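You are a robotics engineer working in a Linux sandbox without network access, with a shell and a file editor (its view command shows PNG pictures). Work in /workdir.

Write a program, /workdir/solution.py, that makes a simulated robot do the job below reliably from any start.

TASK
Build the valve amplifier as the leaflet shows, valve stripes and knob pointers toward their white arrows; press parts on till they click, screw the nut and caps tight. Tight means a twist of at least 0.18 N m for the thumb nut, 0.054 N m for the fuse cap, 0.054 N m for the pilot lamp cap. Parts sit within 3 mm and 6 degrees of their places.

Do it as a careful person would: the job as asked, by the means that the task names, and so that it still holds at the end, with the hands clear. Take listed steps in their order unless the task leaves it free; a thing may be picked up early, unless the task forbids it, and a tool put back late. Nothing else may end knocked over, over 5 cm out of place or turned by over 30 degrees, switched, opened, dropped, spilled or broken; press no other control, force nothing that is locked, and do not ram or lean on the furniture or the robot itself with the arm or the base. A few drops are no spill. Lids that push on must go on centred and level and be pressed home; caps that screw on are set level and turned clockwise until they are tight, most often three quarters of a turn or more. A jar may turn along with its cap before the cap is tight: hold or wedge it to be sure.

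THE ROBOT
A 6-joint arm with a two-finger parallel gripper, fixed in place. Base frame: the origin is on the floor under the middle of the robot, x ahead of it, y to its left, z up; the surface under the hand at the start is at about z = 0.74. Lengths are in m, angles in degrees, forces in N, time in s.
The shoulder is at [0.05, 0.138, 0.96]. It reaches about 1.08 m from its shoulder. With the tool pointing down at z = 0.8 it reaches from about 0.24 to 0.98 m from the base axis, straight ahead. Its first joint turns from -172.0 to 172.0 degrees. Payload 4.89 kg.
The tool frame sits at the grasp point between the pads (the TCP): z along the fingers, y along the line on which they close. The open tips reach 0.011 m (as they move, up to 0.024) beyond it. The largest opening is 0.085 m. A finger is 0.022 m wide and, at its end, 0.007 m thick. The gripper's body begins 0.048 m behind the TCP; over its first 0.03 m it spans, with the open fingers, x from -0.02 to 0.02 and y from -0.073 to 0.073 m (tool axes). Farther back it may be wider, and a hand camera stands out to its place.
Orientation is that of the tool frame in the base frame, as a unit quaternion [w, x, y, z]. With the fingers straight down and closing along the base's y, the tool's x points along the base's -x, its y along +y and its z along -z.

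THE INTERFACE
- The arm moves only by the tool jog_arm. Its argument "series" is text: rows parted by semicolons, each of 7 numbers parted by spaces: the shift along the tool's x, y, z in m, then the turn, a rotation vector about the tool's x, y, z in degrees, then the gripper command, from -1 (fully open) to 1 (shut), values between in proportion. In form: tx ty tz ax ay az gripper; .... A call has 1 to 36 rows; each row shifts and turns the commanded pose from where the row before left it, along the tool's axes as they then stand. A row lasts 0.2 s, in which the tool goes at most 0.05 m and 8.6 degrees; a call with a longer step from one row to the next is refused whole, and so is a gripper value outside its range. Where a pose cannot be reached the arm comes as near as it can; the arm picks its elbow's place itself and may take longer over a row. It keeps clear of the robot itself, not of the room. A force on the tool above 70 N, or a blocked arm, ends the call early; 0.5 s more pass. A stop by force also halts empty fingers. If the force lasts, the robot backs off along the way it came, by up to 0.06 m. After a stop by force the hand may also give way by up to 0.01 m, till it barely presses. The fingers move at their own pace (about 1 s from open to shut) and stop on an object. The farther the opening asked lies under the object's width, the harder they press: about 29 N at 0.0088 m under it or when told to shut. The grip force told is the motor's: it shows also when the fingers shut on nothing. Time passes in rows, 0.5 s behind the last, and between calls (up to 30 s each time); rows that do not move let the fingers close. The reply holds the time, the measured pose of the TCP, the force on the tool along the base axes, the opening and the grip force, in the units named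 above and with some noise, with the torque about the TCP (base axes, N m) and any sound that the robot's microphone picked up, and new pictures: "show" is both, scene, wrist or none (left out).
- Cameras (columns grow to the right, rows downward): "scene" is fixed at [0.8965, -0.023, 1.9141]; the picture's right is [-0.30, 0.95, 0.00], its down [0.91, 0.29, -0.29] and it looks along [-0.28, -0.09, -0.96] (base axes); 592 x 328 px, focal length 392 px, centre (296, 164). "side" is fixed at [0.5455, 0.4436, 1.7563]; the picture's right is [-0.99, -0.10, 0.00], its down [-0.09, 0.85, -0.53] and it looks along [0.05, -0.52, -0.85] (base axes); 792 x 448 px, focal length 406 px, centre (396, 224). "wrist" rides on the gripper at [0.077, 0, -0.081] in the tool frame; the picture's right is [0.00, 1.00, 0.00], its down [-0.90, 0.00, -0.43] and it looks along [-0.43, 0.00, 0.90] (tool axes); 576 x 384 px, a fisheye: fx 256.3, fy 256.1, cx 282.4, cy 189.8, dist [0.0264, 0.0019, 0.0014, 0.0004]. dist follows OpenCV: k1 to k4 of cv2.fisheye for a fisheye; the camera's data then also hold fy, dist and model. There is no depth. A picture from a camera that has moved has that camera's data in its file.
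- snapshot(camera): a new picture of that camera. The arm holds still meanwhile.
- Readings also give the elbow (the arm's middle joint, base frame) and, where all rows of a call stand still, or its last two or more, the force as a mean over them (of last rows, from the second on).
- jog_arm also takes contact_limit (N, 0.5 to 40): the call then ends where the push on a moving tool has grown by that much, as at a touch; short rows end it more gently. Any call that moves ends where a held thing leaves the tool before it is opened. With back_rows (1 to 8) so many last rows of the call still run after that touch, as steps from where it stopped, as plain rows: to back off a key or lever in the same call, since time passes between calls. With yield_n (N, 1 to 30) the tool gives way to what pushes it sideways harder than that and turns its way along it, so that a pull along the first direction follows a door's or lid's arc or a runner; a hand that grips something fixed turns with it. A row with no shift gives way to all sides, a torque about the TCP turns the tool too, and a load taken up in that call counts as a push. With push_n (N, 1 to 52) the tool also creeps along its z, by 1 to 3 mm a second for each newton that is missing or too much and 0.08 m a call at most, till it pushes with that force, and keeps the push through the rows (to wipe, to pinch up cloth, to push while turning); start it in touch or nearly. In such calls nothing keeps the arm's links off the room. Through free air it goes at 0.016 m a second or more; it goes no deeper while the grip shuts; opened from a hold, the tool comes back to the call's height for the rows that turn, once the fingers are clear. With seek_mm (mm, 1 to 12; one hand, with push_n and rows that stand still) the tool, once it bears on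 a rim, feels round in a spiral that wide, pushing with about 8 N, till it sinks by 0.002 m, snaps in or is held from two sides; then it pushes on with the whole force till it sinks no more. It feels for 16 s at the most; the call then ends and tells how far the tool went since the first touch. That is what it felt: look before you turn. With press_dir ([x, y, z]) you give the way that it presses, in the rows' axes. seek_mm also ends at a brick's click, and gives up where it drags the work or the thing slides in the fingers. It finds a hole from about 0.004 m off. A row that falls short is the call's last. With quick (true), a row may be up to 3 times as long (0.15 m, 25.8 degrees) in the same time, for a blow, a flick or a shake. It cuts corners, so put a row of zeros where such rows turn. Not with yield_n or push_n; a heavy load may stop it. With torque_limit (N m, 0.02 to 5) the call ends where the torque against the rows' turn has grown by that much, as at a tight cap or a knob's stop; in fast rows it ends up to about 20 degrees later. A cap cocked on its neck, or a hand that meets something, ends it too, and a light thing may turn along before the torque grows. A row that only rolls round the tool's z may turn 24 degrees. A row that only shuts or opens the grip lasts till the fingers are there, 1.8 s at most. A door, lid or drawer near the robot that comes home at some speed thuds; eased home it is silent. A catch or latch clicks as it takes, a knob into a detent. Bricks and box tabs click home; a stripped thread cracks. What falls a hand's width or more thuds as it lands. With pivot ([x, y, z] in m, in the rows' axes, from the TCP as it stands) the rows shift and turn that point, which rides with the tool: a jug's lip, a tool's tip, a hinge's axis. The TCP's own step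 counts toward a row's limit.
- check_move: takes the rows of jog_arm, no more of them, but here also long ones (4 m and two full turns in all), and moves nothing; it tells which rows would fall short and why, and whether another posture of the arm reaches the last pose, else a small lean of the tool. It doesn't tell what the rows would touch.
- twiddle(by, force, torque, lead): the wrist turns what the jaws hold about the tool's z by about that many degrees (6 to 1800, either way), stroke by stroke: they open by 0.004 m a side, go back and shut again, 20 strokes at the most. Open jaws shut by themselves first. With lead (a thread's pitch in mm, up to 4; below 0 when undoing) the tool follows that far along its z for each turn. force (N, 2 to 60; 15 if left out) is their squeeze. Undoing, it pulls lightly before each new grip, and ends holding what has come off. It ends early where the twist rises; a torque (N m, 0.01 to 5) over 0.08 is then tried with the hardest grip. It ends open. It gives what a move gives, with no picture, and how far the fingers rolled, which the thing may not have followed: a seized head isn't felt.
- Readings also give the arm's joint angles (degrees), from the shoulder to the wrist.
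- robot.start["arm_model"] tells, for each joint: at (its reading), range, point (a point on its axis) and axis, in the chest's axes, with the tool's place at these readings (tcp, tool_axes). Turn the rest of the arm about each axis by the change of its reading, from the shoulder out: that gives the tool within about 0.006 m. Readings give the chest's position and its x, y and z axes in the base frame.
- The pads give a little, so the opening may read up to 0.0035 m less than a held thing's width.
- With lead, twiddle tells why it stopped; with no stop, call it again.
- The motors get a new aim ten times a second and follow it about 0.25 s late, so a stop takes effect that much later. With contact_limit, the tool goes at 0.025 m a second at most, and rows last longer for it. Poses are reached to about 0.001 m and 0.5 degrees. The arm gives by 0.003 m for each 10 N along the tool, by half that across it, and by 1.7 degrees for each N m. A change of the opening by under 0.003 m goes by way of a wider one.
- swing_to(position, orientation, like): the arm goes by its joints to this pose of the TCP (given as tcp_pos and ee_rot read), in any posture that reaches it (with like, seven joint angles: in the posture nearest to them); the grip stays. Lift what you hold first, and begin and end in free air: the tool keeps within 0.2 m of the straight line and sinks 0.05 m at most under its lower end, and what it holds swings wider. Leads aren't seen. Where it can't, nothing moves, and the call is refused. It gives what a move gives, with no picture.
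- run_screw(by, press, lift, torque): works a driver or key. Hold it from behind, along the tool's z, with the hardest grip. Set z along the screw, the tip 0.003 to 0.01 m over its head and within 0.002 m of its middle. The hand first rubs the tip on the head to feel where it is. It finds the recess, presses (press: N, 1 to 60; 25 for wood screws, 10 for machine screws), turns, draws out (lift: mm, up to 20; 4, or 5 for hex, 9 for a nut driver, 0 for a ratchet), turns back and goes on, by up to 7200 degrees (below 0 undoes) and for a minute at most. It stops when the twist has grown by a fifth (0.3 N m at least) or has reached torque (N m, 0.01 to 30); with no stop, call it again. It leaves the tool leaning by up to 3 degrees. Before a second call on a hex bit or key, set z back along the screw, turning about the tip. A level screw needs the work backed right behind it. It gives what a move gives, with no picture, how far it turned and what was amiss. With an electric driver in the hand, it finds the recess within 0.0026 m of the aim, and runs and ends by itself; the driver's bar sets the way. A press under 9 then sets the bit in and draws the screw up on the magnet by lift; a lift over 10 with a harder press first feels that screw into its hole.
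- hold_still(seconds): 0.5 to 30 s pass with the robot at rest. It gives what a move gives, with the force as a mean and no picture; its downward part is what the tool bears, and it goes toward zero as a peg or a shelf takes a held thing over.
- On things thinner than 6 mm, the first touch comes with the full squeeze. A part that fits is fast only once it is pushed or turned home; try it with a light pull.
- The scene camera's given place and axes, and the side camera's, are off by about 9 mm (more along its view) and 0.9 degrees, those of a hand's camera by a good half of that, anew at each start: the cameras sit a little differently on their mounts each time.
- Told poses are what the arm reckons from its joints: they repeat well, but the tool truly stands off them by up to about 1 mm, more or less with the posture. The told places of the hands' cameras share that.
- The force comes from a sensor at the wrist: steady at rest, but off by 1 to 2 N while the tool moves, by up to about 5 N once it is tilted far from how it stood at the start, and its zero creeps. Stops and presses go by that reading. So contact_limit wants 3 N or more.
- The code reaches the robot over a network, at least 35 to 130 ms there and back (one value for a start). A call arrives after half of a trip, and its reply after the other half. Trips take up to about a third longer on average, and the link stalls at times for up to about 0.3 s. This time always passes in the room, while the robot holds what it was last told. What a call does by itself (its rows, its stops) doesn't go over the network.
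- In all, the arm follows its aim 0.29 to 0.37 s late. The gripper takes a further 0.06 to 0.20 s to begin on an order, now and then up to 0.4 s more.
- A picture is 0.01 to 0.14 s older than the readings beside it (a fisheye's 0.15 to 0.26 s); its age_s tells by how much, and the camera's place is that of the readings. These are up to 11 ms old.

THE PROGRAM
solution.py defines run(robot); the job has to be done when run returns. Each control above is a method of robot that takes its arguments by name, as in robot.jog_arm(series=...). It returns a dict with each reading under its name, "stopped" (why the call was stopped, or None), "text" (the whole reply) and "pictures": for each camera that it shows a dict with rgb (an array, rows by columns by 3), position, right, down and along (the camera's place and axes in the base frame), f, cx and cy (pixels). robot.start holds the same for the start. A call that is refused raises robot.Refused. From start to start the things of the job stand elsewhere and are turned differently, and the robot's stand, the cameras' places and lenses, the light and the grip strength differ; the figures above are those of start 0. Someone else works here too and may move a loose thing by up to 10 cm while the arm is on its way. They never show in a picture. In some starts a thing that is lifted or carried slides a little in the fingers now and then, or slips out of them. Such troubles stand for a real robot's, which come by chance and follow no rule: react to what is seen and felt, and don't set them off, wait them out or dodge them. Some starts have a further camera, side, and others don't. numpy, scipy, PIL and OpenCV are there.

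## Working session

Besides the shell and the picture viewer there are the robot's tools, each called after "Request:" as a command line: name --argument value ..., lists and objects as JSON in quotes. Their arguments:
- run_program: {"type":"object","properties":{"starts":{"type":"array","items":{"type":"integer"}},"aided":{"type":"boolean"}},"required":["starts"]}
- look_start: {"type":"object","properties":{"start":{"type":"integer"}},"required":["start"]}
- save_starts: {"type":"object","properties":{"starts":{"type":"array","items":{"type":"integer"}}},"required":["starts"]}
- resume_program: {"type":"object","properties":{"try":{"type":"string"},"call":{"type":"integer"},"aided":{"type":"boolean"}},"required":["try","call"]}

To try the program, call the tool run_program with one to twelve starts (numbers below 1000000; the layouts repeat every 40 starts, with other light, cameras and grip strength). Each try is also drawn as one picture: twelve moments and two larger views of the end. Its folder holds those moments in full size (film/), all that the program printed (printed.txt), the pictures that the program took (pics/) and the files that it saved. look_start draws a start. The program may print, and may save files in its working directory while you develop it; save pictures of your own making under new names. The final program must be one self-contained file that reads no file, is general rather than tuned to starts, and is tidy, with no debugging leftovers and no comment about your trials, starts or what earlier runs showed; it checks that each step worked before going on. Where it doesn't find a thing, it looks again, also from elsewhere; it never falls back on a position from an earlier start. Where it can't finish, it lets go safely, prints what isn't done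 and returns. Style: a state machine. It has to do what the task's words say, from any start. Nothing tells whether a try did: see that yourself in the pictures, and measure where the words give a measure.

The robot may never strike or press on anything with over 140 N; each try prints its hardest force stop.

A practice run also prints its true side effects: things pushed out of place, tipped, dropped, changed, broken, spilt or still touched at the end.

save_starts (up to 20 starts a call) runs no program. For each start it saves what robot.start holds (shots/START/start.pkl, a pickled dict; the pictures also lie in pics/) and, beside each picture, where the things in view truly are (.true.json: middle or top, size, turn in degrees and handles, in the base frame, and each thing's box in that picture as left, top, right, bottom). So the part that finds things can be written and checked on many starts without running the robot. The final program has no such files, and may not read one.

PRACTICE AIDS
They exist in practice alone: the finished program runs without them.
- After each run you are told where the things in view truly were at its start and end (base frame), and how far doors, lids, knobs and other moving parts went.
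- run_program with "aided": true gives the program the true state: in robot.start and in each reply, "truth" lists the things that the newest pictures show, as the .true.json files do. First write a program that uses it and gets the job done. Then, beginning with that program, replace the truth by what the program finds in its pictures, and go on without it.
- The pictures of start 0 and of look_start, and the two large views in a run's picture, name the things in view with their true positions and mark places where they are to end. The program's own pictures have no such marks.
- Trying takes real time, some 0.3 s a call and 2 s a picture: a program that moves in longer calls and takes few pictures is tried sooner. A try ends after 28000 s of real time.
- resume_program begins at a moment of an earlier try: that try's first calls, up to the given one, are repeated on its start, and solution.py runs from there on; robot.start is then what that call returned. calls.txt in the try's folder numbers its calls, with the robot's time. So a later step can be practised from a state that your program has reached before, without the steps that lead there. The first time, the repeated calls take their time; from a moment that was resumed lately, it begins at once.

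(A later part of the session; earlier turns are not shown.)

```bash
cd /workdir && cat src/c_view.py src/d_fit.py
```

```text
# ---------------------------------------------------------------- pictures

def sample(image, pixels, smooth=cv2.INTER_LINEAR):
    """The image's values at any array of pixel places; zero outside."""
    flat = pixels.reshape(-1, 2).astype(np.float32)
    padded = np.resize(flat, (-(-len(flat) // 1024), 1024, 2))
    values = cv2.remap(image, padded, None, smooth)
    return values.reshape(padded.shape[0] * 1024, -1)[:len(flat)].reshape(pixels.shape[:-1] + image.shape[2:])


def blur(image, sigma):
    return cv2.GaussianBlur(image.astype(np.float32), (0, 0), sigma)


@dataclass
class Camera:
    """What is learnt about the hand camera: the error of its mount, and the mat's tint in it."""
    mount: np.ndarray = field(default_factory=lambda: np.zeros(6))
    mat: np.ndarray = None
    doubt: int = 14


class View:
    """A picture of the hand camera, taken with the tool at `tool`."""

    def __init__(self, picture, camera, tool, opening):
        self.camera, self.tool, self.opening = camera, tool, opening
        self.rgb = picture["rgb"]
        self.focal = np.array([picture["f"], picture.get("fy", picture["f"])])
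        self.centre = np.array([picture["cx"], picture["cy"]])
        self.dist = picture["dist"]
        self.told_at = np.array(picture["position"])
        self.told_axes = Rotation.from_matrix(np.array([picture[k] for k in ("right", "down", "along")]).T).as_matrix()

    @property
    def at(self):
        return self.told_at + self.told_axes @ self.camera.mount[:3]

    def project(self, points):
        axes = self.told_axes @ Rotation.from_rotvec(self.camera.mount[3:]).as_matrix()
        local = (points - self.at) @ axes
        radial = np.maximum(np.hypot(local[..., 0], local[..., 1]), 1e-9)
        angle = np.arctan2(radial, local[..., 2])
        a2, k = angle * angle, [float(value) for value in self.dist]
        bent = angle * (1 + a2 * (k[0] + a2 * (k[1] + a2 * (k[2] + a2 * k[3]))))
        return self.centre + self.focal * local[..., :2] * (bent / radial)[..., None]

    def scale(self, point):
        """Pixels to the metre at this point."""
        return self.focal[0] / np.linalg.norm(point - self.at)

    @cached_property
    def clear(self):
        """One where neither the hand nor the rim of the lens is in the way."""
        rows, columns = np.indices(self.rgb.shape[:2])
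        mask = (np.hypot(columns - self.centre[0], rows - self.centre[1]) < 0.47 * self.rgb.shape[1]).astype(np.uint8)
        for low, high in finger_boxes(self.opening) + [PALM_BOX]:
            corners = self.project(self.tool.to_world(grid(*np.c_[low, high])))
            hull = cv2.convexHull(corners.astype(np.int32))
            cv2.fillConvexPoly(mask, hull, 0)
            cv2.polylines(mask, [hull], True, 0, 2 * self.camera.doubt)
        return mask.astype(np.float32)

    def shows(self, points):
        return sample(self.clear, self.project(points)) > 0.99

    @cached_property
    def tints(self):
        """Logarithms of red over green, of blue over green, and of green."""
        red, green, blue = np.moveaxis(np.log(blur(self.rgb, 0.7) + 8), 2, 0)
        return np.dstack([red - green, blue - green, green])

    @cached_property
    def colours(self):
        """For each colour of the scene, how well each pixel fits it."""
        u, v = np.moveaxis(self.tints[..., :2] - self.camera.mat, 2, 0)
        mat = ramp(np.hypot(u, v), 0.045, 0.02)
        light = self.tints[..., 2]
        weight = mat * self.clear + 1e-3
        light = light - blur(light * weight, 12) / blur(weight, 12)
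        neutral = ramp(np.hypot(u - 0.02, v - 0.05), 0.11, 0.07)
        white = neutral * ramp(self.tints[..., 2] - np.average(self.tints[..., 2], weights=weight), 0.1, 0.35)
        colours = {
            "mat": mat,
            "teal": ramp(np.hypot(u + 0.17, v - 0.14), 0.11, 0.06),
            "wood": ramp(np.hypot(2 * (u - 0.31), v + 0.53), 0.3, 0.18),
            "blue": ramp(v, 0.2, 0.4),
            "red": ramp(u, 0.15, 0.35) * ramp(v / np.maximum(u, 0.1), -0.45, -0.25),
            "copper": ramp(u, 0.38, 0.48) * ramp(v, -0.15, -0.3),
            "brass": ramp(v, -0.2, -0.35) * ramp(u / np.maximum(-v, 0.1), 0.65, 0.45),
            "cream": ramp(np.hypot(u - 0.07, v + 0.13), 0.11, 0.06),
            "black": neutral * ramp(light, -0.25, -0.55),
            "steel": neutral * ramp(0.5 * u + v + 0.06 * np.abs(light), 0.015, 0.045),
            "hollow": neutral * ramp(blur(light, 5) - light, 0.03, 0.25),
            "print": ramp(blur(white * np.abs(light - blur(light, 2)), 5), 0.005, 0.02) * (1 - mat),
        }
        return {name: image.astype(np.float32) for name, image in colours.items()}

    @cached_property
    def edges(self):
        """The structure tensor, scaled so that faint edges count nearly as much as strong ones."""
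        image = blur(self.rgb, 0.7)
        gx, gy = (cv2.Sobel(image, cv2.CV_32F, *order, scale=1 / 8) for order in ((1, 0), (0, 1)))
        tensor = np.dstack([(gx * gx).sum(2), (gx * gy).sum(2), (gy * gy).sum(2)])
        strongest = blur(cv2.dilate(tensor[..., 0] + tensor[..., 2], np.ones((5, 5))), 1.0)
        return tensor / (strongest + 60)[..., None]

    def edge_strength(self, points, normals):
        """From 0 to 1: how much of an edge with these normals lies at the points."""
        xx, xy, yy = np.moveaxis(sample(self.edges, self.project(points), cv2.INTER_CUBIC), -1, 0)
        nx, ny = normals.T
        across = xx * nx * nx + 2 * xy * nx * ny + yy * ny * ny
        return np.sqrt(np.maximum(3 * across - 2 * (xx + yy), 0))


def mat_tint(view):
    """The commonest tint on the table in front of the robot."""
    polar = grid(np.arange(0.4, 0.85, 0.01), np.arange(-45.0, 25.0))
    points = along(polar[:, 1]) * polar[:, :1] + TABLE * UP
    tints = sample(view.tints, view.project(points[view.shows(points)]))[:, :2]
    counts = (np.linalg.norm(tints[::10, None] - tints, axis=2) < 0.02).sum(1)
    return np.median(tints[np.linalg.norm(tints - tints[::10][counts.argmax()], axis=1) < 0.04], axis=0)


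# ---------------------------------------------------------------- fitting outlines to pictures

def circle(radius, centre, count=36):
    return along(np.arange(count) * 360.0 / count) * radius + centre


def sides(loop):
    """The segments of a closed line."""
    return np.stack([loop, np.roll(loop, -1, axis=0)], 1)


def rectangle(half, z=0.0):
    return np.array([(-half[0], -half[1], z), (half[0], -half[1], z), (half[0], half[1], z), (-half[0], half[1], z)])


def subdivided(segments, step):
    """Points about `step` apart on the segments, and the direction at each."""
    runs = segments[:, 1] - segments[:, 0]
    lengths = np.linalg.norm(runs, axis=1)
    ends = np.cumsum(lengths)
    marks = np.arange(step / 2, ends[-1], step)
    index = np.searchsorted(ends, marks)
    return segments[index, 1] - unit(runs[index]) * (ends[index] - marks)[:, None], unit(runs[index])


def part_outline(kind):
    """A function that gives the visible outline of a part, in the part's own axes."""
    pieces = [np.vstack([circle(r, UP * z) for r, z in piece]) * MM for piece in kind.outline]

    def outline(view, pose):
        visible, cover = [], []
        for piece in reversed(pieces):
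            pixels = view.project(pose.to_world(piece)).astype(np.float32)
            hull = cv2.convexHull(pixels, returnPoints=False)[:, 0]
            points, ways = subdivided(sides(piece[hull]), 1.5 / view.scale(pose.at))
            free = [all(cv2.pointPolygonTest(shape, pixel, True) < -0.5 for shape in cover)
                    for pixel in view.project(pose.to_world(points)).tolist()]
            visible.append((points[free], ways[free]))
            cover.append(pixels[hull])
        return tuple(np.vstack(column) for column in zip(*visible))
    return outline


def drawn_outline(*loops):
    """The same for lines that look alike from every side."""
    segments = np.vstack([sides(loop) for loop in loops])
    return lambda view, pose: subdivided(segments, 5.0 / view.scale(pose.at))


def align(views, outline, pose, x=0.0, y=0.0, z=0.0, yaw=0.0, lean=0.0, pull=0.0):
    """Moves the pose, within the spans given, to where its outline lies best on the edges.

    Gives that pose and a score from 0 to 1. `pull` is what a move by a whole span costs.
    """
    spans = np.array([x, y, z, np.radians(yaw), np.radians(lean)])
    moved, score = np.zeros(5), 0.0
    for stage, pixels in enumerate((1.3, 0.45, 0.15)):
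        seen = []
        for view in views:
            local, ways = outline(view, pose)
            shown = view.shows(pose.to_world(local))
            if shown.mean() > 0.25:
                thin = 1 if stage else 1 + shown.sum() // 130
                seen.append((view, local[shown][::thin], ways[shown][::thin]))
        if not seen:
            return pose, 0.0
        everything = np.vstack([local for _, local, _ in seen])
        middle = everything.mean(0)
        lever = np.linalg.norm(everything - middle, axis=1).mean()
        step = pixels / np.mean([view.scale(pose.at) for view, _, _ in seen]) / np.array([1, 1, 1, lever, lever])
        reach = np.minimum(spans, 3 * step) if stage else spans
        moves = grid(*(steps(half, size) for half, size in zip(reach, step)))
        scores = np.zeros(len(moves))
        for view, local, ways in seen:
            points = pose.to_world(local)
            tangent = unit(view.project(pose.to_world(local + MM * ways)) - view.project(points))
            motions = np.stack([*np.broadcast_to(np.eye(3)[:, None], (3, *local.shape)),
                                np.cross(UP, local - middle), np.cross([0, 1, 0], local - middle)]) @ pose.axes.T
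            strength = view.edge_strength(points + np.tensordot(moves, motions, 1), tangent[:, ::-1] * [1, -1])
            scores += strength.sum(1) / len(everything)
        best = np.argmax(scores - pull * (((moved + moves) / np.maximum(spans, 1e-9)) ** 2).sum(1))
        moved, score = moved + moves[best], scores[best]
        turned = Pose(np.zeros(3), pose.yaw + np.degrees(moves[best, 3]), pose.lean + np.degrees(moves[best, 4]))
        pose = turned.shifted(pose.to_world(middle + moves[best, :3]) - turned.to_world(middle))
    return pose, float(score)


def colour_share(views, kind, pose):
    """How much of the part, standing in this pose, has the part's colour."""
    (radius, foot), (_, top) = kind.outline[0][0], max(kind.outline[-1], key=lambda ring: ring[1])
    points = pose.to_world(np.vstack([circle(0.7 * radius, UP * z, 12) for z in np.linspace(foot, top, 5)[1:]]) * MM)
    values = np.concatenate([sample(view.colours[kind.colour], view.project(points[view.shows(points)]))
                             for view in views if view.shows(points).any()] or [[0.0]])
    return float(values.mean())


def ridge(view, pose, strips, dark=False):
    """How much brighter (or darker) two inner strips are than the outer strip beside each, point by point."""
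    light = np.log(blur(view.rgb[..., 1], 0.5) + 8) * (-1 if dark else 1)
    outer_a, inner_a, inner_b, outer_b = (sample(light, view.project(pose.to_world(strip * MM)), cv2.INTER_CUBIC)
                                          for strip in strips)
    return np.stack([inner_a - outer_a, inner_b - outer_b])


def read_mark(view, kind, pose):
    """The heading of a knob's pointer or a valve's stripe, and its contrast against what lies beside it."""
    def pointer(angles, middles):
        line = middles[:, None] + along(angles)[:, None] * np.linspace(-4.5, 4.5, 14)[:, None] + UP * 20
        strips = [line + along(angles + 90.0)[:, None] * offset for offset in (-1.7, -0.5, 0.5, 1.7)]
        return ridge(view, pose, strips, kind.colour == "cream")

    if kind.mark == "pointer":
        angles = np.arange(0.0, 360.0, 2.0)
        rough = angles[pointer(angles, along(angles) * 5.5).mean((0, 2)).argmax()]
        turns, offsets = grid(steps(16.0, 0.25), steps(1.6, 0.08)).T
        angles = rough + turns
        rise = pointer(angles, along(rough) * 5.5 + along(rough + 90.0) * offsets[:, None])
    else:
        angles = heading(pose.to_local(view.at)) + steps(65.0, 0.5)
        rise = ridge(view, pose, [along(angles + offset)[:, None] * 16 + np.linspace(17, 29, 12)[:, None] * UP
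                                  for offset in (-12, -4, 4, 12)])
    scores = rise.mean((0, 2))
    weights = np.maximum(scores - scores.max() + 0.1 * abs(scores.max()), 0) + 1e-12
    contrast = np.percentile(rise[:, scores.argmax()].min(0), 15)
    return pose.yaw + np.average(angles, weights=weights), float(contrast)
```

```bash
cd /workdir && cat src/k_kin.py src/l_world.py
```

```text
# ---------------------------------------------------------------- the arm

SHOULDER = np.array([0.06, 0.0, 0.96])
UPPER_ARM, FOREARM, WRIST_SIDE, WRIST_LINK, HAND_LENGTH = 0.425, 0.392, 0.134, 0.1, 0.242
FULL_OPENING = 0.0853


def tip_reach(opening):
    """How far the finger tips stand beyond the TCP."""
    return float(np.interp(opening, [0.021, 0.0425, 0.064, FULL_OPENING], [0.0242, 0.0224, 0.0182, 0.0111]))


def finger_boxes(opening):
    """Lowest and highest corners of boxes round the fingers, from the TCP, with z up the hand."""
    half, tip = opening / 2 / MM, -tip_reach(opening) / MM
    right = [((-11, half, tip), (11, half + 8, tip + 19)), ((-11, half, tip + 19), (11, half + 14, tip + 38)),
             ((-14, half, tip + 38), (14, half + 31, tip + 60)), ((-20, half, 46), (20, 60 + 0.32 * half, 80))]
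    return [np.sort(np.array(box) * [1, side, 1], axis=0) * MM for box in right for side in (1, -1)]


PALM_BOX = np.array([(-30, -42, 64), (30, 42, 80)]) * MM   # what the palm hides from the camera
BODY_BOXES = np.array([[(-20, -42, 48), (20, 42, 80)], [(-22, -64, 80), (22, 64, 110)],
                       [(-38, -38, 78), (38, 38, 140)], [(-98, -20, 74), (-38, 20, 125)], [(38, -25, 85), (58, 25, 140)]]) * MM


@lru_cache(maxsize=64)
def hand_points(opening):
    """Points on the surface of the hand, from the TCP."""
    points = []
    for low, high in [*finger_boxes(opening), *BODY_BOXES]:
        step = 0.006 if low[2] < 0.02 else 0.014
        box = grid(*(np.linspace(a, b, 2 + int((b - a) / step)) for a, b in zip(low, high)))
        points.append(box[(np.isclose(box, low) | np.isclose(box, high)).sum(1) >= 1 + (box[:, 2] > low[2])])
    return np.vstack(points)


@dataclass
class Posture:
    base: float
    elbow: float
    wrist: float
    roll: float
    spheres: np.ndarray


def base_angle(hub):
    """The first joint's angle that brings the wrist's hub to this point."""
    return heading(hub - SHOULDER) - np.degrees(np.arcsin(WRIST_SIDE / max(spacing(hub, SHOULDER), WRIST_SIDE)))


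def posture(pose):
    """The elbow-up posture that reaches a tool pose with room to spare, or None."""
    tool_x, _, tool_z = pose.tool_axes.T
    hub = pose.at - HAND_LENGTH * tool_z
    if spacing(hub, SHOULDER) < 0.25:
        return None
    base = base_angle(hub)
    ahead, left = along(base), along(base + 90.0)
    link = unit(np.cross(tool_z, left))
    span = hub - WRIST_LINK * link - WRIST_SIDE * left - SHOULDER
    cosine = (span @ span - UPPER_ARM ** 2 - FOREARM ** 2) / (2 * UPPER_ARM * FOREARM)
    elbow = np.degrees(np.arccos(np.clip(cosine, -1, 1)))
    wrist = np.degrees(np.arccos(tool_z @ left))
    roll = np.degrees(np.arctan2(np.cross(tool_x, link) @ tool_z, -link @ tool_x))
    if not (20 < elbow < 152 and 35 < wrist < 145 and abs(roll) < 172):
        return None
    bend = np.radians(elbow)
    upper = np.arctan2(span @ ahead, span[2]) - np.arctan2(FOREARM * np.sin(bend), UPPER_ARM + FOREARM * np.cos(bend))
    joint = SHOULDER + UPPER_ARM * (ahead * np.sin(upper) + UP * np.cos(upper))
    end = SHOULDER + span
    capsules = [(joint + 0.02 * left, joint + 0.14 * left, 0.06), (joint, end, 0.045),
                (end - 0.015 * left, end + 0.13 * left, 0.045), (hub - 0.11 * link, hub + 0.01 * link, 0.045),
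                (hub - 0.02 * tool_z, hub + 0.11 * tool_z, 0.043)]
    spheres = [np.c_[np.linspace(a, b, 2 + int(np.linalg.norm(b - a) / 0.04)),
                     np.full(2 + int(np.linalg.norm(b - a) / 0.04), r)] for a, b, r in capsules]
    return Posture(base, elbow, wrist, roll, np.vstack(spheres))


def unwound(pose):
    """The same pose, its yaw counted the way the last joint has to turn to get there."""
    joints = posture(pose)
    if joints is None:
        return pose
    near = joints.base - joints.roll
    return replace(pose, yaw=near + wrap(pose.yaw - near))


def close(a, b, distance, angle):
    return np.linalg.norm(a.at - b.at) < distance and abs(a.yaw - b.yaw) + abs(a.lean - b.lean) < angle


def between(start, end, step, turn=7.0):
    """Evenly spaced poses after `start`, up to and with `end`."""
    angle = abs(end.yaw - start.yaw) + abs(end.lean - start.lean)
    count = int(np.ceil(max(np.linalg.norm(end.at - start.at) / step, angle / turn, 1) - 1e-6))
    return [Pose(start.at + (end.at - start.at) * t, start.yaw + (end.yaw - start.yaw) * t,
                 start.lean + (end.lean - start.lean) * t) for t in np.arange(1, count + 1) / count]


# ---------------------------------------------------------------- what stands where

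FIXTURES = np.array([(*BOLT, 3, 50), (*LAMP_HOLDER, 13, 13), (*FUSE_HOLDER, 10.3, 24),
                     *((*at, 4, 16) for at in SHAFTS), *((*at, 18.5, 12) for at in CUPS)]) * MM


@dataclass(eq=False)
class Part:
    """A part of the kit. Its pose is that of its foot, with x toward its mark."""
    kind: Kind
    pose: Pose
    place: str = "table"
    score: float = 0.0
    pointer: float = None   # the contrast of its mark, once it has been seen from close by
    slot: tuple = None      # its place in the rack


def box_gap(points, pose, half):
    """How far points are from a box that stands under `pose`."""
    local = pose.to_local(points)
    return np.maximum(np.max(np.abs(local[..., :2]) - half, axis=-1), local[..., 2])


class World:
    """The table, the furniture on it, and the parts."""

    def __init__(self):
        self.table = self.table_half = self.chassis = self.rack = self.leaflet = None
        self.parts = []

    def carry_along(self, place, new):
        """Sets a new pose for the chassis or the rack; the parts on it go with it."""
        old = getattr(self, place)
        for part in self.parts:
            if part.place == place:
                part.pose = Pose(new.to_world(old.to_local(part.pose.at)), part.pose.yaw + new.yaw - old.yaw)
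        setattr(self, place, new)

    def in_rack(self, slot):
        return Pose(self.rack.to_world(np.array(slot) * MM), self.rack.yaw - 90.0)

    def sort_twins(self):
        """Of a cap and a knob that look alike, the cap is the one that shows the least of a pointer."""
        def pointer(part):
            return POINTER_CONTRAST + (0.01 if part.kind.mark else -0.01) if part.pointer is None else part.pointer

        for cap, knob in TWINS.values():
            fitted = any(part.kind is cap and part.place == "chassis" for part in self.parts)
            twins = sorted((part for part in self.parts if part.kind in (cap, knob) and part.place == "table"), key=pointer)
            for rank, part in enumerate(twins):
                plain = len(twins) > 1 or part.pointer is None or part.pointer < POINTER_CONTRAST
                part.kind = cap if rank == 0 and plain and not fitted else knob

    def inside_table(self, points):
        return np.min(self.table_half - np.abs(self.table.to_local(points)[..., :2]), axis=-1)

    def wall_gap(self, points):
        """Every side of the table counts as a wall, save the one at which the robot stands."""
        local, robot = (self.table.to_local(p)[..., :2] for p in (points, np.zeros(3)))
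        gaps, robot_gaps = (np.concatenate([self.table_half - p, self.table_half + p], -1) for p in (local, robot))
        return np.delete(gaps, robot_gaps.argmin(), axis=-1).min(-1)

    def furniture_gap(self, points):
        gaps = [np.ones(points.shape[:-1])]
        gaps += [box_gap(points, pose, half) for pose, half in ((self.chassis, CHASSIS_HALF), (self.rack, RACK_HALF)) if pose]
        if self.leaflet:
            x, y, z = np.moveaxis(self.leaflet.to_local(points), -1, 0)
            face = (z * LEAFLET_DEPTH - y * LEAFLET_HEIGHT) / np.hypot(LEAFLET_DEPTH, LEAFLET_HEIGHT)
            gaps.append(np.max([np.abs(x) - LEAFLET_HALF, face, y - LEAFLET_DEPTH - 0.01, z - LEAFLET_HEIGHT], axis=0) - 0.004)
        return np.min(gaps, axis=0)

    def posts(self, without=None):
        """Parts and fittings as upright cylinders (x, y, radius, top), but not those at the point `without`."""
        rows = [(*part.pose.at[:2], radius, part.pose.at[2] + top) for part in self.parts
                if part.place != "hand" for radius, top in part.kind.hull]
        if self.chassis:
            rows += [(*self.chassis.to_world([x, y, 0])[:2], r, CHASSIS_TOP + top) for x, y, r, top in FIXTURES]
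        rows = np.array(rows).reshape(-1, 4)
        return rows if without is None else rows[spacing(rows, without) > 0.008]

    def gap(self, points, without=None):
        """How far each point is from everything but the table top."""
        posts = self.posts(without)
        to_posts = np.maximum(spacing(points[..., None, :], posts) - posts[:, 2], points[..., 2:] - posts[:, 3])
        return np.min([to_posts.min(-1, initial=1.0), self.furniture_gap(points), self.wall_gap(points) - 0.004], axis=0)

    def room(self, tool, opening, without=None, load=np.zeros((0, 3))):
        """The least gap round the arm, the hand and its load in a pose; below zero if it can't be there."""
        joints = posture(tool)
        if joints is None:
            return -1.0
        hand = tool.to_world(np.vstack([hand_points(round(opening, 3)), load]))
        if hand[:, 2].min() < TABLE + MM:
            return -1.0
        links = self.gap(joints.spheres[:, :3]) - joints.spheres[:, 3] - 0.008
        return float(min(self.gap(hand, without).min(), links.min()))

    def in_sight(self, view, point):
        line = np.linspace(point, view.at, 60)
        return bool(view.shows(point[None])[0] and self.furniture_gap(line[1:]).min() > 0)


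def examine(views, world, kind, near, span):
    """Fits an upright part near this point in the views that show it best."""
    middle = near + UP * kind.height * 0.7
    views = sorted((view for view in views if world.in_sight(view, middle)), key=lambda view: -view.scale(middle))[:3]
    pose, score = align(views, part_outline(kind), Pose(near), x=span, y=span)
    return Part(kind, pose, score=score * float(ramp(colour_share(views, kind, pose), -0.2, 0.5)))


def find_loose(views, world, kinds, centre, half):
    """All that looks like one of these kinds standing on the table, the likeliest first."""
    plan = Plan(views, centre, half, cell=0.004)
    free = (world.inside_table(plan.points) > 0.008) & (world.furniture_gap(plan.points + UP * (TABLE + 0.01)) > 0)
    found = []
    for kind in kinds:
        cues = [(kind.colour, 0.012, 0.6 * kind.radius)]
        if kind is CAPACITOR:
            cues = [(kind.colour, 0.028, kind.radius)]
        if kind is SHIELD:
            cues = [(kind.colour, kind.height, 0.012), ("hollow", kind.height, 0.005)]
        for colour, height, size in cues:
            share = plan.layer(colour, TABLE + height)[0]
            response = blur(share, size / plan.cell) - blur(share, 2.5 * size / plan.cell)
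            peaks = (response == ndimage.maximum_filter(response, 7)) & (response > 0.06) & free
            points = plan.points[peaks][np.argsort(-response[peaks])][:12]
            found += [examine(views, world, kind, point + UP * TABLE, 0.008 + 0.15 * kind.height) for point in points]
    kept = []
    for part in sorted(found, key=lambda part: -part.score):
        if all(spacing(part.pose.at, other.pose.at) > part.kind.radius + other.kind.radius for other in kept):
            kept.append(part)
    return kept


def refresh(views, world, centre, half):
    """Brings the list of loose parts up to date with these views. Gives the doubtful finds."""
    for part in [part for part in world.parts if part.place == "table"]:
        middle = part.pose.at + UP * part.kind.height / 2
        showing = [view for view in views if world.in_sight(view, middle)]
        if showing and all(sample(view.colours["mat"], view.project(circle(0.005, middle))).mean() > 0.8 for view in showing) \
                and examine(showing, world, part.kind, part.pose.at, 0.005).score < 0.3:
            world.parts.remove(part)
    doubtful = []
    for found in find_loose(views, world, LOOSE, centre, half):
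        same = [part for part in world.parts if part.place == "table"
                and spacing(part.pose.at, found.pose.at) < part.kind.radius + found.kind.radius]
        if found.score < 0.43:
            doubtful += [] if same else [found]
        elif not same:
            world.parts.append(found)
        elif same[0].kind.colour == found.kind.colour and spacing(same[0].pose.at, found.pose.at) > 0.004:
            same[0].pose, same[0].score = found.pose, found.score
    return doubtful
```

```bash
cd /workdir && cat src/m_arm.py src/n_plan.py
```

```text
class Arm:
    """Turns poses into rows for the robot. Every move starts from the pose last measured."""

    def __init__(self, robot):
        self.robot = robot
        self.reply = robot.start
        self.opening = FULL_OPENING
        self.sounds = []

    @property
    def axes(self):
        w, x, y, z = self.reply["ee_rot"]
        return Rotation.from_quat([x, y, z, w]).as_matrix()

    @property
    def width(self):
        return self.reply["gripper_width"]

    @property
    def pose(self):
        joints, axes = self.reply["joint angles"], self.axes
        near = joints[0] - joints[-1]
        yaw = near + wrap(heading(axes[:, 1]) - 90.0 - near)
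        return Pose(np.array(self.reply["tcp_pos"], float), yaw, float(np.degrees(np.arctan2(axes[2, 0], -axes[2, 2]))))

    def call(self, control, **arguments):
        self.reply = getattr(self.robot, control)(**arguments)
        if self.reply.get("heard"):
            self.sounds.append(str(self.reply["heard"]))

    def send(self, rows, **options):
        grip = float(np.clip(1 - 2 * self.opening / FULL_OPENING, -1, 1))
        series = ";".join(" ".join(f"{value:.6f}" for value in (*row, grip)) for row in rows)
        self.call("jog_arm", series=series, **options)

    def follow(self, poses, **options):
        """Goes through the poses, one to a row, and rests at the last. Tells whether it got there."""
        poses = [*poses, poses[-1]]
        at, axes = self.pose.at, self.axes
        for chunk in np.array_split(np.arange(len(poses)), -(-len(poses) // 36)):
            rows = []
            for pose in (poses[index] for index in chunk):
                turn = Rotation.from_matrix(axes.T @ pose.tool_axes).as_rotvec(degrees=True)
                rows.append([*(pose.at - at) @ axes, *turn])
                at, axes = pose.at, pose.tool_axes
            self.send(rows, **options)
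            skew = Rotation.from_matrix(axes.T @ self.axes).magnitude()
            if self.reply["stopped"] or np.linalg.norm(self.pose.at - at) > 0.012 or skew > 0.06:
                return False
        return True

    def move(self, pose, step=0.045, **options):
        return self.follow(between(self.pose, pose, step), **options)

    def settle(self, pose, **options):
        """Goes to a pose close by, and works off what the arm falls short of it."""
        for _ in range(3):
            if not self.move(pose, step=0.005, **options):
                return False
            if spacing(self.pose.at, pose.at) < 0.4 * MM and abs(self.pose.yaw - pose.yaw) < 0.5:
                break
        return True

    def grip(self, opening):
        self.opening = float(np.clip(opening, 0, FULL_OPENING))
        self.send([[0] * 6])

    def picture(self):
        self.send([[0] * 6] * 2, show="wrist")
        return self.reply["pictures"]["wrist"]


# ---------------------------------------------------------------- planning

@dataclass(frozen=True)
class Grasp:
    pose: Pose
    opening: float
    direct: bool   # the part can go to its place in this grip


def grip_pose(kind, foot, yaw, lean=0.0):
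    """The tool's pose for gripping an upright part."""
    slant = np.sin(np.radians(lean))
    tips = max(kind.tips, min(kind.tips, 5) + 11 * abs(slant))
    ends = Pose(foot + UP * tips * MM - along(yaw) * 6 * MM * slant, yaw, lean)
    return replace(ends, at=ends.to_world(UP * tip_reach(kind.width * MM)))


def holding(part_in_tool, part):
    """The tool's pose that brings a held part into the pose `part`; the held part's pose has x along the tool's."""
    turned = Pose(np.zeros(3), part.yaw, part.lean - part_in_tool.lean)
    return turned.shifted(part.at - turned.to_world(part_in_tool.at))


def release_opening(kind):
    return (kind.width + 9) * MM


def placing_cost(world, step, tool):
    """How awkward it is to fit a step's part with the tool ending in this pose; infinite if it can't be done."""
    turns = (0.0, -100.0, -50.0, 50.0, 100.0) if step.fastening == "screw" else (0.0,)
    room = min(world.room(replace(tool, yaw=tool.yaw + turn), release_opening(step.kind), seat_point(world, step))
               for turn in turns)
    if room < 0.002 or posture(tool.raised(0.08)) is None:
        return np.inf
    x, y, _ = tool.to_local(world.chassis.to_world(ARROWS)).T
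    arrows = np.sum((x > -0.11) & (x < np.where(np.abs(y) > 0.045, 0.05, -0.015)) & (np.abs(y) < 0.17))
    return 3 * ramp(room, 0.012, 0.002) + 3 * ramp(arrows, 4, 1) + 2 * ramp(abs(posture(tool).roll), 120, 170)


def seat_point(world, step, height=None):
    return world.chassis.to_world(np.array([*step.spot, step.seat if height is None else height]) * MM)


def plan_grasp(world, part, step, now):
    """The best grip on a part: upright and fit for its place if that can be had, else any that is free."""
    kind = part.kind
    for lean in (0.0, 12.0, 22.0, 32.0, 42.0, 52.0):
        best, least = None, np.inf
        for yaw, sign in itertools.product(now.yaw + steps(175.0, 5.0), (1, -1) if 0 < lean < 25 else (1,)):
            pose = grip_pose(kind, part.pose.at, yaw, sign * lean)
            joints = posture(pose)
            if joints is None or posture(above(pose, part)) is None:
                continue
            pose = unwound(pose)
            for play in (0.008, 0.004):
                opening = kind.width * MM + 2 * play
                room = world.room(pose, opening, part.pose.at)
                if room > 0.002 and world.room(above(pose, part), opening) > 0.002:
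                    break
            else:
                continue
            cost = 4 * ramp(room, 0.012, 0.002) + (play < 0.008) + abs(pose.yaw - now.yaw) / 150
            cost += ramp(abs(joints.roll), 140, 170) + (sign < 0)
            direct = lean == 0
            if direct and kind.mark and (part.pointer is not None or part.slot):
                turned = yaw + world.chassis.yaw + step.facing - part.pose.yaw
                placing = placing_cost(world, step, grip_pose(kind, seat_point(world, step), turned))
                direct = placing < np.inf
                cost += min(placing, 20)
            if kind.mark == "stripe":
                cost += 12 * ramp(abs(wrap(yaw + 180 - part.pose.yaw)), 15, 75)
            if cost < least:
                best, least = Grasp(pose, opening, direct), cost
        if best:
            return best
    return None


def above(grip, part):
    """Where the hand waits over a part, its tips clear of all that may stand round it."""
    return grip.at_height(max(part.pose.at[2] + part.kind.height + 0.012, TABLE + 0.078) + 0.024)


def drawn_in(pose, shift):
    """The pose shifted, and turned as far as need be to keep the last joint well within its range."""
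    base = base_angle(pose.at + shift)
    return Pose(pose.at + shift, float(np.clip(pose.yaw, base - 155.0, base + 155.0)), pose.lean)


def lifted(pose, height):
    """The pose raised toward a height, as far as the arm reaches."""
    while pose.at[2] < height - 1e-6 and posture(higher := pose.at_height(min(height, pose.at[2] + 0.01))):
        pose = higher
    return pose


def plan_route(world, start, goal, opening, load):
    """The corners of a free way from start to goal: up, across, and down; lower and shorter ways first."""
    home = along(np.clip((heading(start.at) + heading(goal.at)) / 2, -45, 15)) * 0.56
    low = max(start.at[2], goal.at[2])
    heights = [low, *(z for z in np.arange(0.88, 1.17, 0.04) if z > low + 0.015)]
    ways = sorted(itertools.product((0.0, 0.25, 0.6, 1.0), heights), key=lambda way: way[1] + 0.2 * way[0])
    for margin, (inward, height) in itertools.product((0.025, 0.008), ways):
        ends = [lifted(pose, height) for pose in (start, goal)]
        turns = [drawn_in(pose.at_height(height), (home - pose.at) * [inward, inward, 0]) if inward else pose for pose in ends]
        corners = [start, ends[0], *turns, ends[1], goal]
        tight = min(0.008, *(world.room(pose, opening, load=load) for pose in ends))
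        if tight > 0 and all(world.room(pose, opening, load=load) >
                             np.clip(0.3 * min(spacing(pose.at, end.at) for end in ends), 0.7 * tight, margin)
                             for a, b in zip(corners[1:4], corners[2:5]) for pose in between(a, b, 0.015)):
            return corners
    return None


def vantage(world, point, side=0.0):
    """A free pose from which the camera sees a point well, if there is one."""
    for back, height, swing in itertools.product((0.04, 0.14, 0.24, 0.34), (0.99, 1.07), (0.0, 30.0, -30.0)):
        yaw = heading(point) + side + swing
        slant = np.degrees(np.arctan2(back + 0.077, height + 0.081 - point[2]))
        pose = Pose(point - along(yaw) * back, yaw, min(0.0, 22.0 - slant)).at_height(height)
        if world.room(pose, FULL_OPENING) > 0.025:
            return pose
    return None


def search_points(world, hints, centre):
    """Where to look for a part: at the hints, then over the table from `centre` outward, but not past the rack."""
    table = world.table.to_world(grid(*(steps(half - 0.12, 0.2) for half in world.table_half), [0.0]))
    points = np.vstack([*hints, centre, table[np.argsort(spacing(table, centre))]])
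    toward_rack = unit(world.rack.at - world.chassis.at)
    return points[((points - world.rack.at) @ toward_rack < 0.12) & (np.hypot(*points[:, :2].T) < 1.15)]
```

```bash
cd /workdir && cat src/p_job.py
```

```text
# ---------------------------------------------------------------- the job

class Job:
    """The state machine. Each state is a method that gives the state to follow."""

    def __init__(self, robot):
        self.arm, self.camera, self.world = Arm(robot), Camera(), World()
        self.todo, self.faults = list(STEPS), []
        self.views, self.doubtful, self.bare = [], [], None
        self.part = self.grasp = None
        self.held = None    # the held part's pose from the tool
        self.spin = 0.0     # the heading of its mark from the tool
        self.turned = 0.0   # how far it has been screwed on
        self.tries = Counter()

    def run(self):
        state = self.survey
        while state:
            try:
                state = state()
            except Trouble as trouble:
                print(f"{state.__name__}: {trouble}")
                state = self.recover

    @property
    def step(self):
        return self.todo[0]

    def attempt(self, what, limit):
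        """Counts a try at something in this step, and tells whether it is still allowed."""
        self.tries[what] += 1
        return self.tries[what] <= limit

    # ------------------------------------------------------------ moving and looking

    def look(self):
        return View(self.arm.picture(), self.camera, self.arm.pose, self.arm.width)

    def route_to(self, goal):
        width, load = self.arm.opening, np.zeros((0, 3))
        if self.held:
            kind = self.part.kind
            width = kind.width * MM
            load = self.held.to_world(np.vstack([circle(kind.radius, UP * z, 10) for z in (0, kind.height / 2)]))
        return plan_route(self.world, self.arm.pose, unwound(goal), width, load)

    def travel(self, goal):
        corners = self.route_to(goal)
        if corners is None:
            raise Trouble("there is no free way")
        poses = []
        for start, end in zip(corners, corners[1:]):
            if np.linalg.norm(end.at - start.at) > 0.002 or abs(end.yaw - start.yaw) + abs(end.lean - start.lean) > 1:
                poses += between(start, end, 0.03 if self.held else 0.045) + [end]
        if not self.arm.follow(poses or corners[-1:]):
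            raise Trouble(f"the arm did not get there ({self.arm.reply['stopped']})")

    def rise(self, height):
        if not self.arm.move(self.arm.pose.raised(height), step=0.012):
            raise Trouble(f"the hand did not come up ({self.arm.reply['stopped']})")

    def feel_down(self, depth, step=0.002):
        """Lowers the tool until it meets something. Tells whether it went all the way."""
        return self.arm.move(self.arm.pose.raised(-depth), step=step, contact_limit=6)

    def let_go(self):
        self.arm.grip(release_opening(self.part.kind))
        self.held = None

    # ------------------------------------------------------------ getting to know the table

    def survey(self):
        """Looks over the table from high up; each pose is checked against the walls seen so far."""
        self.arm.opening = FULL_OPENING
        self.arm.move(self.arm.pose.at_height(1.15))
        self.world, self.views = World(), []
        for azimuth, lean in ((-8, 0), (-40, 0), (-40, -30), (-8, -30), (24, -30), (24, 0)):
            pose = Pose(along(azimuth) * (0.6 if lean else 0.5) + UP * 1.15, azimuth, lean)
            if self.views and self.world.room(pose, FULL_OPENING) < 0.01:
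                continue
            self.arm.move(unwound(pose))
            self.views.append(self.look())
            if len(self.views) <= 2:
                self.camera.mat = mat_tint(self.views[0])
                self.world.table, self.world.table_half = find_table(self.views)
        self.read_furniture()
        return self.calibrate

    def read_furniture(self):
        world, plan = self.world, Plan(self.views)
        world.table, world.table_half = find_table(self.views)
        on_table = world.inside_table(plan.points) > 0.04
        world.chassis = world.chassis or find_chassis(plan)
        world.rack, world.leaflet = find_rack(plan, on_table), find_leaflet(plan, on_table)
        if not (world.chassis and world.rack and world.leaflet):
            raise Trouble("the chassis, the rack or the leaflet does not show")
        mat, seen = plan.layer("mat", TABLE)
        self.bare = plan.points[(blur(mat * seen, 5) > 0.93) & on_table][::5] + UP * TABLE

    def calibrate(self):
        """Learns how the camera sits on the hand, from views of the chassis on all sides."""
        chassis = self.world.chassis
        views = [view for view in self.views if spacing(view.at, chassis.at) < 0.35]
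        base = base_angle(chassis.at)
        for height, turns in ((0.98, (135, 45, -45, -135)), (0.885, (-135, -45, 45, 135))):
            for yaw in base + np.array(turns):
                poses = (Pose(chassis.at + along(yaw) * shift, yaw).at_height(height) for shift in (0.03, 0.0, -0.04))
                pose = next((pose for pose in poses if self.world.room(pose, FULL_OPENING) > 0.02), None)
                if pose and self.route_to(pose):
                    self.travel(pose)
                    views.append(self.look())
        self.world.chassis, miss = calibrate(views, self.camera, chassis)
        if miss > 0.4:
            raise Trouble("the views of the chassis do not agree")
        self.camera.doubt = 3
        return self.take_stock

    def take_stock(self):
        self.read_furniture()
        world = self.world
        world.parts = [Part(kind, world.in_rack(slot), "rack", 1.0, slot=slot) for kind, slot in RACK_SLOTS]
        self.doubtful = refresh(self.views, world, (0.62, -0.25), (0.55, 0.7))
        self.views = []
        return self.choose

    # ------------------------------------------------------------ fetching a part

    def choose(self):
        """Picks the part for the next step, the likeliest and nearest of its kind."""
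        if not self.todo:
            return self.finish
        self.world.sort_twins()
        parts = [part for part in self.world.parts if part.kind is self.step.kind and part.place in ("table", "rack")]
        if not parts:
            return self.search
        if self.part not in parts:
            self.part = max(parts, key=lambda part: (min(part.score, 0.5), -np.hypot(*part.pose.at[:2])))
        return self.approach

    def search(self):
        """Looks for a missing part: where something like it showed, where it last was, then all over the table."""
        if not self.attempt("search", 30):
            return self.finish
        kind, count = self.step.kind, self.tries["search"] - 1
        hints = [part.pose.at for part in self.doubtful if part.kind.colour == kind.colour and part.score > 0.24]
        last = self.part.pose if self.part and self.part.kind.colour == kind.colour else self.world.chassis
        points = search_points(self.world, hints[:4], last.at_height(TABLE).at)
        point = points[count % len(points)]
        pose = vantage(self.world, point, (0.0, 50.0, -50.0)[count // len(points) % 3])
        if pose:
            self.arm.opening = FULL_OPENING
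            self.travel(pose)
            refresh([self.look()], self.world, point[:2], (0.25, 0.25))
        return self.choose

    def approach(self):
        """Goes over the part and looks at it and at what stands round it."""
        if not self.attempt("approach", 14):
            return self.finish
        part, arm = self.part, self.arm
        grasp = plan_grasp(self.world, part, self.step, arm.pose)
        if grasp is None:
            self.world.parts.remove(part)
            raise Trouble(f"there is no room to grip the {part.kind.name}")
        arm.opening = max(grasp.opening, 0.04)
        self.travel(above(grasp.pose, part))
        if not (self.inspect_racked if part.place == "rack" else self.inspect_loose)(self.look()):
            return self.choose
        self.grasp = plan_grasp(self.world, part, self.step, arm.pose)
        if self.grasp is None or not close(above(self.grasp.pose, part), arm.pose, 0.012, 30):
            return self.approach
        return self.pick

    def inspect_loose(self, view):
        """Measures the chosen part from close by. Tells whether it is there and is the right one."""
        part, world = self.part, self.world
        refresh([view], world, part.pose.at[:2], (0.16, 0.16))
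        if part not in world.parts:
            return False
        if part.kind.colour in TWINS and part.pointer not in (-np.inf, np.inf):
            knob = TWINS[part.kind.colour][1]
            part.pointer = read_mark(view, knob, examine([view], world, knob, part.pose.at, 0.008).pose)[1]
            world.sort_twins()
        seen = examine([view], world, part.kind, part.pose.at, 0.008)
        if seen.score < 0.33:
            world.parts.remove(part)
            return False
        part.pose, part.score = seen.pose, seen.score
        if part.kind.mark:
            yaw, part.pointer = read_mark(view, part.kind, part.pose)
            part.pose = replace(part.pose, yaw=yaw)
        return part.kind is self.step.kind

    def inspect_racked(self, view):
        part, world = self.part, self.world
        rack, score = align([view], RACK_OUTLINE, world.rack, x=0.004, y=0.004, yaw=1.5)
        if score < 0.35:
            self.find_again("rack")
            return False
        world.carry_along("rack", rack)
        pose, score = align([view], part_outline(part.kind), Pose(part.pose.at), x=0.002, y=0.002, pull=0.05)
        if score > 0.4:
            part.pose = replace(pose, yaw=part.pose.yaw)
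        if part.kind.mark:
            yaw, contrast = read_mark(view, part.kind, pose)
            if contrast > POINTER_CONTRAST:
                part.pose = replace(pose, yaw=yaw)
        return True

    def find_again(self, place):
        """Looks from higher up for the chassis or the rack, which is not where it was."""
        point = getattr(self.world, place).at
        for side in (0.0, 60.0, -60.0):
            pose = vantage(self.world, point, side)
            if pose is None:
                continue
            self.travel(pose.at_height(1.1))
            plan = Plan([self.look()], point[:2], (0.32, 0.32))
            found = find_chassis(plan) if place == "chassis" else find_rack(plan, self.world.inside_table(plan.points) > 0.04)
            if found:
                return self.world.carry_along(place, found)
        raise Trouble(f"the {place} does not show")

    def close_on(self, grasp):
        """Lowers the fingers round the part and shuts them."""
        part, arm = self.part, self.arm
        arm.opening = grasp.opening
        arm.settle(above(grasp.pose, part))
        self.feel_down(arm.pose.at[2] - grasp.pose.at[2], step=0.005)
        if arm.pose.at[2] > grasp.pose.at[2] + 0.003:
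            raise Trouble("the fingers met something on the way down")
        arm.grip(max(part.kind.width * MM - 0.014, 0))
        if not self.gripping():
            raise Trouble(f"the fingers did not close on the {part.kind.name}")
        tool = arm.pose
        self.held, self.spin = Pose(tool.to_local(part.pose.at) * [1, 0, 1], 0.0, -tool.lean), part.pose.yaw - tool.yaw
        part.place = "hand"

    def gripping(self):
        return abs(self.arm.width - self.part.kind.width * MM) < 0.0025

    def pick(self):
        self.close_on(self.grasp)
        self.rise(0.03)
        return self.aim if self.grasp.direct else self.set_down

    def resting_places(self):
        """Poses in which to leave the held part: its slot of the rack, or bare patches of the table."""
        world, yaw = self.world, self.arm.pose.yaw
        if self.part.slot:
            slot = world.in_rack(self.part.slot)
            return [replace(slot, yaw=slot.yaw - self.spin + turn) for turn in sorted(steps(180.0, 10.0), key=abs)]
        radius = np.hypot(*self.bare[:, :2].T)
        spots = self.bare[(radius > 0.42) & (radius < 0.78)]
        cost = spacing(spots, self.arm.pose.at) + 5 * ramp(world.gap(spots + UP * 0.005), 0.085, 0.03) \
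            + ramp(world.wall_gap(spots), 0.2, 0.1) + ramp(world.inside_table(spots), 0.1, 0.05)
        return [Pose(spot, yaw + turn) for spot in spots[np.argsort(cost)][:400:10] for turn in (0.0, 45.0, -45.0, 90.0, -90.0)]

    def set_down(self):
        """Leaves the part where it can be gripped afresh."""
        part = self.part
        for place in self.resting_places():
            tool = unwound(holding(self.held, place))
            if self.world.room(tool.raised(0.002), release_opening(part.kind)) > (0.002 if part.slot else 0.01) \
                    and self.route_to(tool.raised(0.08)):
                break
        else:
            raise Trouble("there is no free place for it")
        self.travel(tool.raised(0.08))
        self.arm.settle(tool.raised(0.04), contact_limit=6)
        self.feel_down(0.06, step=0.003)
        self.let_go()
        part.pose, part.place = replace(place, yaw=place.yaw + self.spin), "rack" if part.slot else "table"
        self.rise(0.05)
        return self.choose

    # ------------------------------------------------------------ fitting it

    @property
    def foot_height(self):
        """Of the held part, in millimetres above the plate."""
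        return (self.arm.pose.to_world(self.held.at)[2] - self.world.chassis.at[2]) / MM

    def tool_for(self, height, yaw):
        """The tool's pose that has the held part over its place. A mark decides the yaw."""
        step = self.step
        if step.kind.mark:
            yaw += wrap(self.world.chassis.yaw + step.facing - self.spin - yaw)
        return holding(self.held, Pose(seat_point(self.world, step, height), yaw))

    def measure_held(self, view, far):
        """Finds how the part sits in the fingers now; `far` if it may have slid a long way."""
        kind, tool = self.part.kind, view.tool
        if not self.gripping():
            raise Trouble(f"the {kind.name} is not in the fingers as it was")
        if kind in (BULB, FUSE):
            return
        outline = part_outline(kind)
        expected = Pose(tool.to_world(self.held.at), tool.yaw, tool.lean + self.held.lean)
        pose, score = align([view], outline, expected, x=0.002, y=0.001, pull=0.03)
        if far:
            slid, better = align([view], outline, replace(expected, at=pose.at), x=0.012, z=0.012, lean=10, pull=0.03)
            if better > score + 0.1:
                pose, score = slid, better
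        yaw, contrast = read_mark(view, kind, pose) if kind.mark else (tool.yaw, 1.0)
        if score < 0.28 or contrast < POINTER_CONTRAST:
            raise Trouble(f"the {kind.name} does not show well in the fingers")
        self.held, self.spin = Pose(tool.to_local(pose.at), 0.0, pose.lean - tool.lean), yaw - tool.yaw

    def aim(self):
        """Holds the part just over its place, and measures both in one picture."""
        if not self.attempt("aim", 12):
            return self.finish
        step, world, arm = self.step, self.world, self.arm
        yaws = [arm.pose.yaw] if step.kind.mark else arm.pose.yaw + steps(180.0, 15.0)
        costs = [placing_cost(world, step, tool) + abs(unwound(tool).yaw - arm.pose.yaw) / 150
                 for tool in (self.tool_for(step.seat, yaw) for yaw in yaws)]
        if min(costs) == np.inf:
            return self.set_down
        self.travel(self.tool_for(max(step.entry + 14, 26), yaws[np.argmin(costs)]))
        view = self.look()
        self.measure_held(view, far=True)
        chassis = relocate(view, world.chassis, seat_point(world, step))
        if chassis is None:
            self.find_again("chassis")
            return self.aim
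        world.carry_along("chassis", chassis)
        goal = self.tool_for(self.foot_height, arm.pose.yaw)
        return self.insert if close(goal, arm.pose, 0.005, 8) else self.aim

    def insert(self):
        """Lowers the part on to its seat, and feels round for the way in if it sticks."""
        step, arm = self.step, self.arm
        arm.sounds.clear()
        arm.settle(self.tool_for(step.entry + 5, arm.pose.yaw), contact_limit=6)
        if step.kind.mark:
            self.feel_down((self.foot_height - step.seat - 6) * MM)
            self.true_up()
        for seek in (0, 3, 5, None):
            self.feel_down((self.foot_height - step.seat + 4) * MM)
            if not self.gripping():
                raise Trouble(f"the {step.kind.name} is not in the fingers as it was")
            if self.foot_height < step.seat + 2.5 - 1.5 * min(step.kind.tips, 0):
                return {"click": self.press, "screw": self.screw}.get(step.fastening, self.release)
            if seek:
                arm.send([[0] * 6] * 3, push_n=8, seek_mm=seek)
        return self.withdraw

    def true_up(self):
        """Turns the part, started on its fitting, till its mark points at the arrow."""
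        for _ in range(3):
            self.measure_held(self.look(), far=False)
            error = wrap(self.world.chassis.yaw + self.step.facing - self.spin - self.arm.pose.yaw)
            if abs(error) > 0.7:
                self.arm.move(replace(self.arm.pose, yaw=self.arm.pose.yaw + error))
            if abs(error) < 2.5:
                return
        raise Trouble("its mark does not come to the arrow")

    def press(self):
        """Pushes the part home, a little harder each time, till it clicks."""
        start = self.arm.pose
        for depth in (0.004, 0.008):
            pushed = start.raised(-depth)
            self.arm.follow([*between(start, pushed, 0.0015), pushed, pushed, *between(pushed, start, 0.003)])
            if any("snap" in sound for sound in self.arm.sounds):
                return self.release
        return self.withdraw

    def screw(self):
        """Turns the part till it is tight. If that comes far too soon it is cocked, and is undone."""
        step, arm = self.step, self.arm
        thread = 360.0 * step.travel / step.pitch
        for margin in (0.06,) * (1 + int(thread / 1000)) + (0.04, 0.025):
            arm.call("twiddle", by=1080, force=15, torque=step.torque + margin, lead=step.pitch)
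            arm.opening = arm.width
            self.turned += abs(arm.reply.get("fingers rolled", 0.0))
            if "torque asked" in (arm.reply["stopped"] or ""):
                if self.turned > 0.5 * thread:
                    return self.release
                arm.call("twiddle", by=-self.turned - 180.0, force=15, lead=-step.pitch)
                self.turned = 0.0
                break
        arm.grip(max(step.kind.width * MM - 0.014, 0))
        return self.withdraw

    def withdraw(self):
        """Lifts the part off for a new try. One that is on its seat and holds against a light pull is fast."""
        if not self.attempt("withdraw", 5):
            return self.finish
        step, height = self.step, self.foot_height
        if self.arm.move(self.arm.pose.raised((step.entry + 8 - height) * MM), step=0.002, contact_limit=8):
            return self.aim
        if not self.gripping():
            raise Trouble(f"the {step.kind.name} stayed behind")
        if step.fastening == "click" and self.foot_height < step.seat + 3:
            return self.release
        return self.screw if step.fastening == "screw" else self.withdraw

    def release(self):
        part, step = self.part, self.step
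        self.let_go()
        part.pose = Pose(seat_point(self.world, step, step.seat - step.travel), self.world.chassis.yaw + step.facing)
        part.place = "chassis"
        self.rise(max(part.kind.height - part.kind.tips * MM + 0.012, 0.035))
        return self.check

    def check(self):
        """Looks whether the part sits where it should; if it doesn't seem to, the fingers have to tell."""
        part, view = self.part, self.look()
        self.world.carry_along("chassis", relocate(view, self.world.chassis, part.pose.at) or self.world.chassis)
        pose, score = align([view], part_outline(part.kind), Pose(part.pose.at, view.tool.yaw), y=0.001, z=0.008, pull=0.03)
        if (score < 0.3 or pose.at[2] > part.pose.at[2] + 0.0025) and self.attempt("regrip", 2):
            return self.regrip
        if part.kind.mark and abs(error := wrap(read_mark(view, part.kind, pose)[0] - part.pose.yaw)) > 6:
            self.faults.append(f"the {part.kind.name} has clicked in {error:.0f} degrees off its arrow")
        self.todo.pop(0)
        self.tries.clear()
        self.turned = 0.0
        return self.choose

    def regrip(self):
        """Takes hold of the part in its place again, to fasten it or to fit it anew."""
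        part = self.part
        self.grasp = Grasp(grip_pose(part.kind, part.pose.raised(-min(part.kind.tips * MM, 0)).at, self.arm.pose.yaw),
                           release_opening(part.kind), True)
        self.close_on(self.grasp)
        return self.screw if self.step.fastening == "screw" else self.withdraw

    # ------------------------------------------------------------ trouble, and the end

    def recover(self):
        """Goes on with the part if the fingers still have it, and otherwise looks for it again."""
        arm, part = self.arm, self.part
        if not self.attempt("recover", 10):
            return self.finish
        if not self.world.parts:
            return self.survey
        if self.held and self.gripping():
            if spacing(arm.pose.at, seat_point(self.world, self.step)) < 0.015 and self.foot_height < self.step.entry + 5:
                return self.withdraw
            return self.aim if self.grasp.direct and self.tries["recover"] % 2 else self.set_down
        if part in self.world.parts and part.place in ("hand", "chassis"):
            part.pose = arm.pose
            self.world.parts.remove(part)
        self.held = None
        arm.grip(max(arm.opening, arm.width + 0.008))
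        arm.move(lifted(arm.pose, 0.9), step=0.012)
        return self.choose

    def finish(self):
        """Leaves a part that is still in the fingers at rest, takes the hand clear, and tells what isn't done."""
        if self.held:
            try:
                self.set_down()
            except Trouble:
                self.feel_down(self.arm.pose.at[2] - TABLE, step=0.004)
                self.let_go()
        self.arm.move(lifted(self.arm.pose, 1.05), step=0.02)
        for fault in self.faults + [f"the {step.kind.name} is not fitted" for step in self.todo]:
            print(f"not done: {fault}")


def run(robot):
    Job(robot).run()
```

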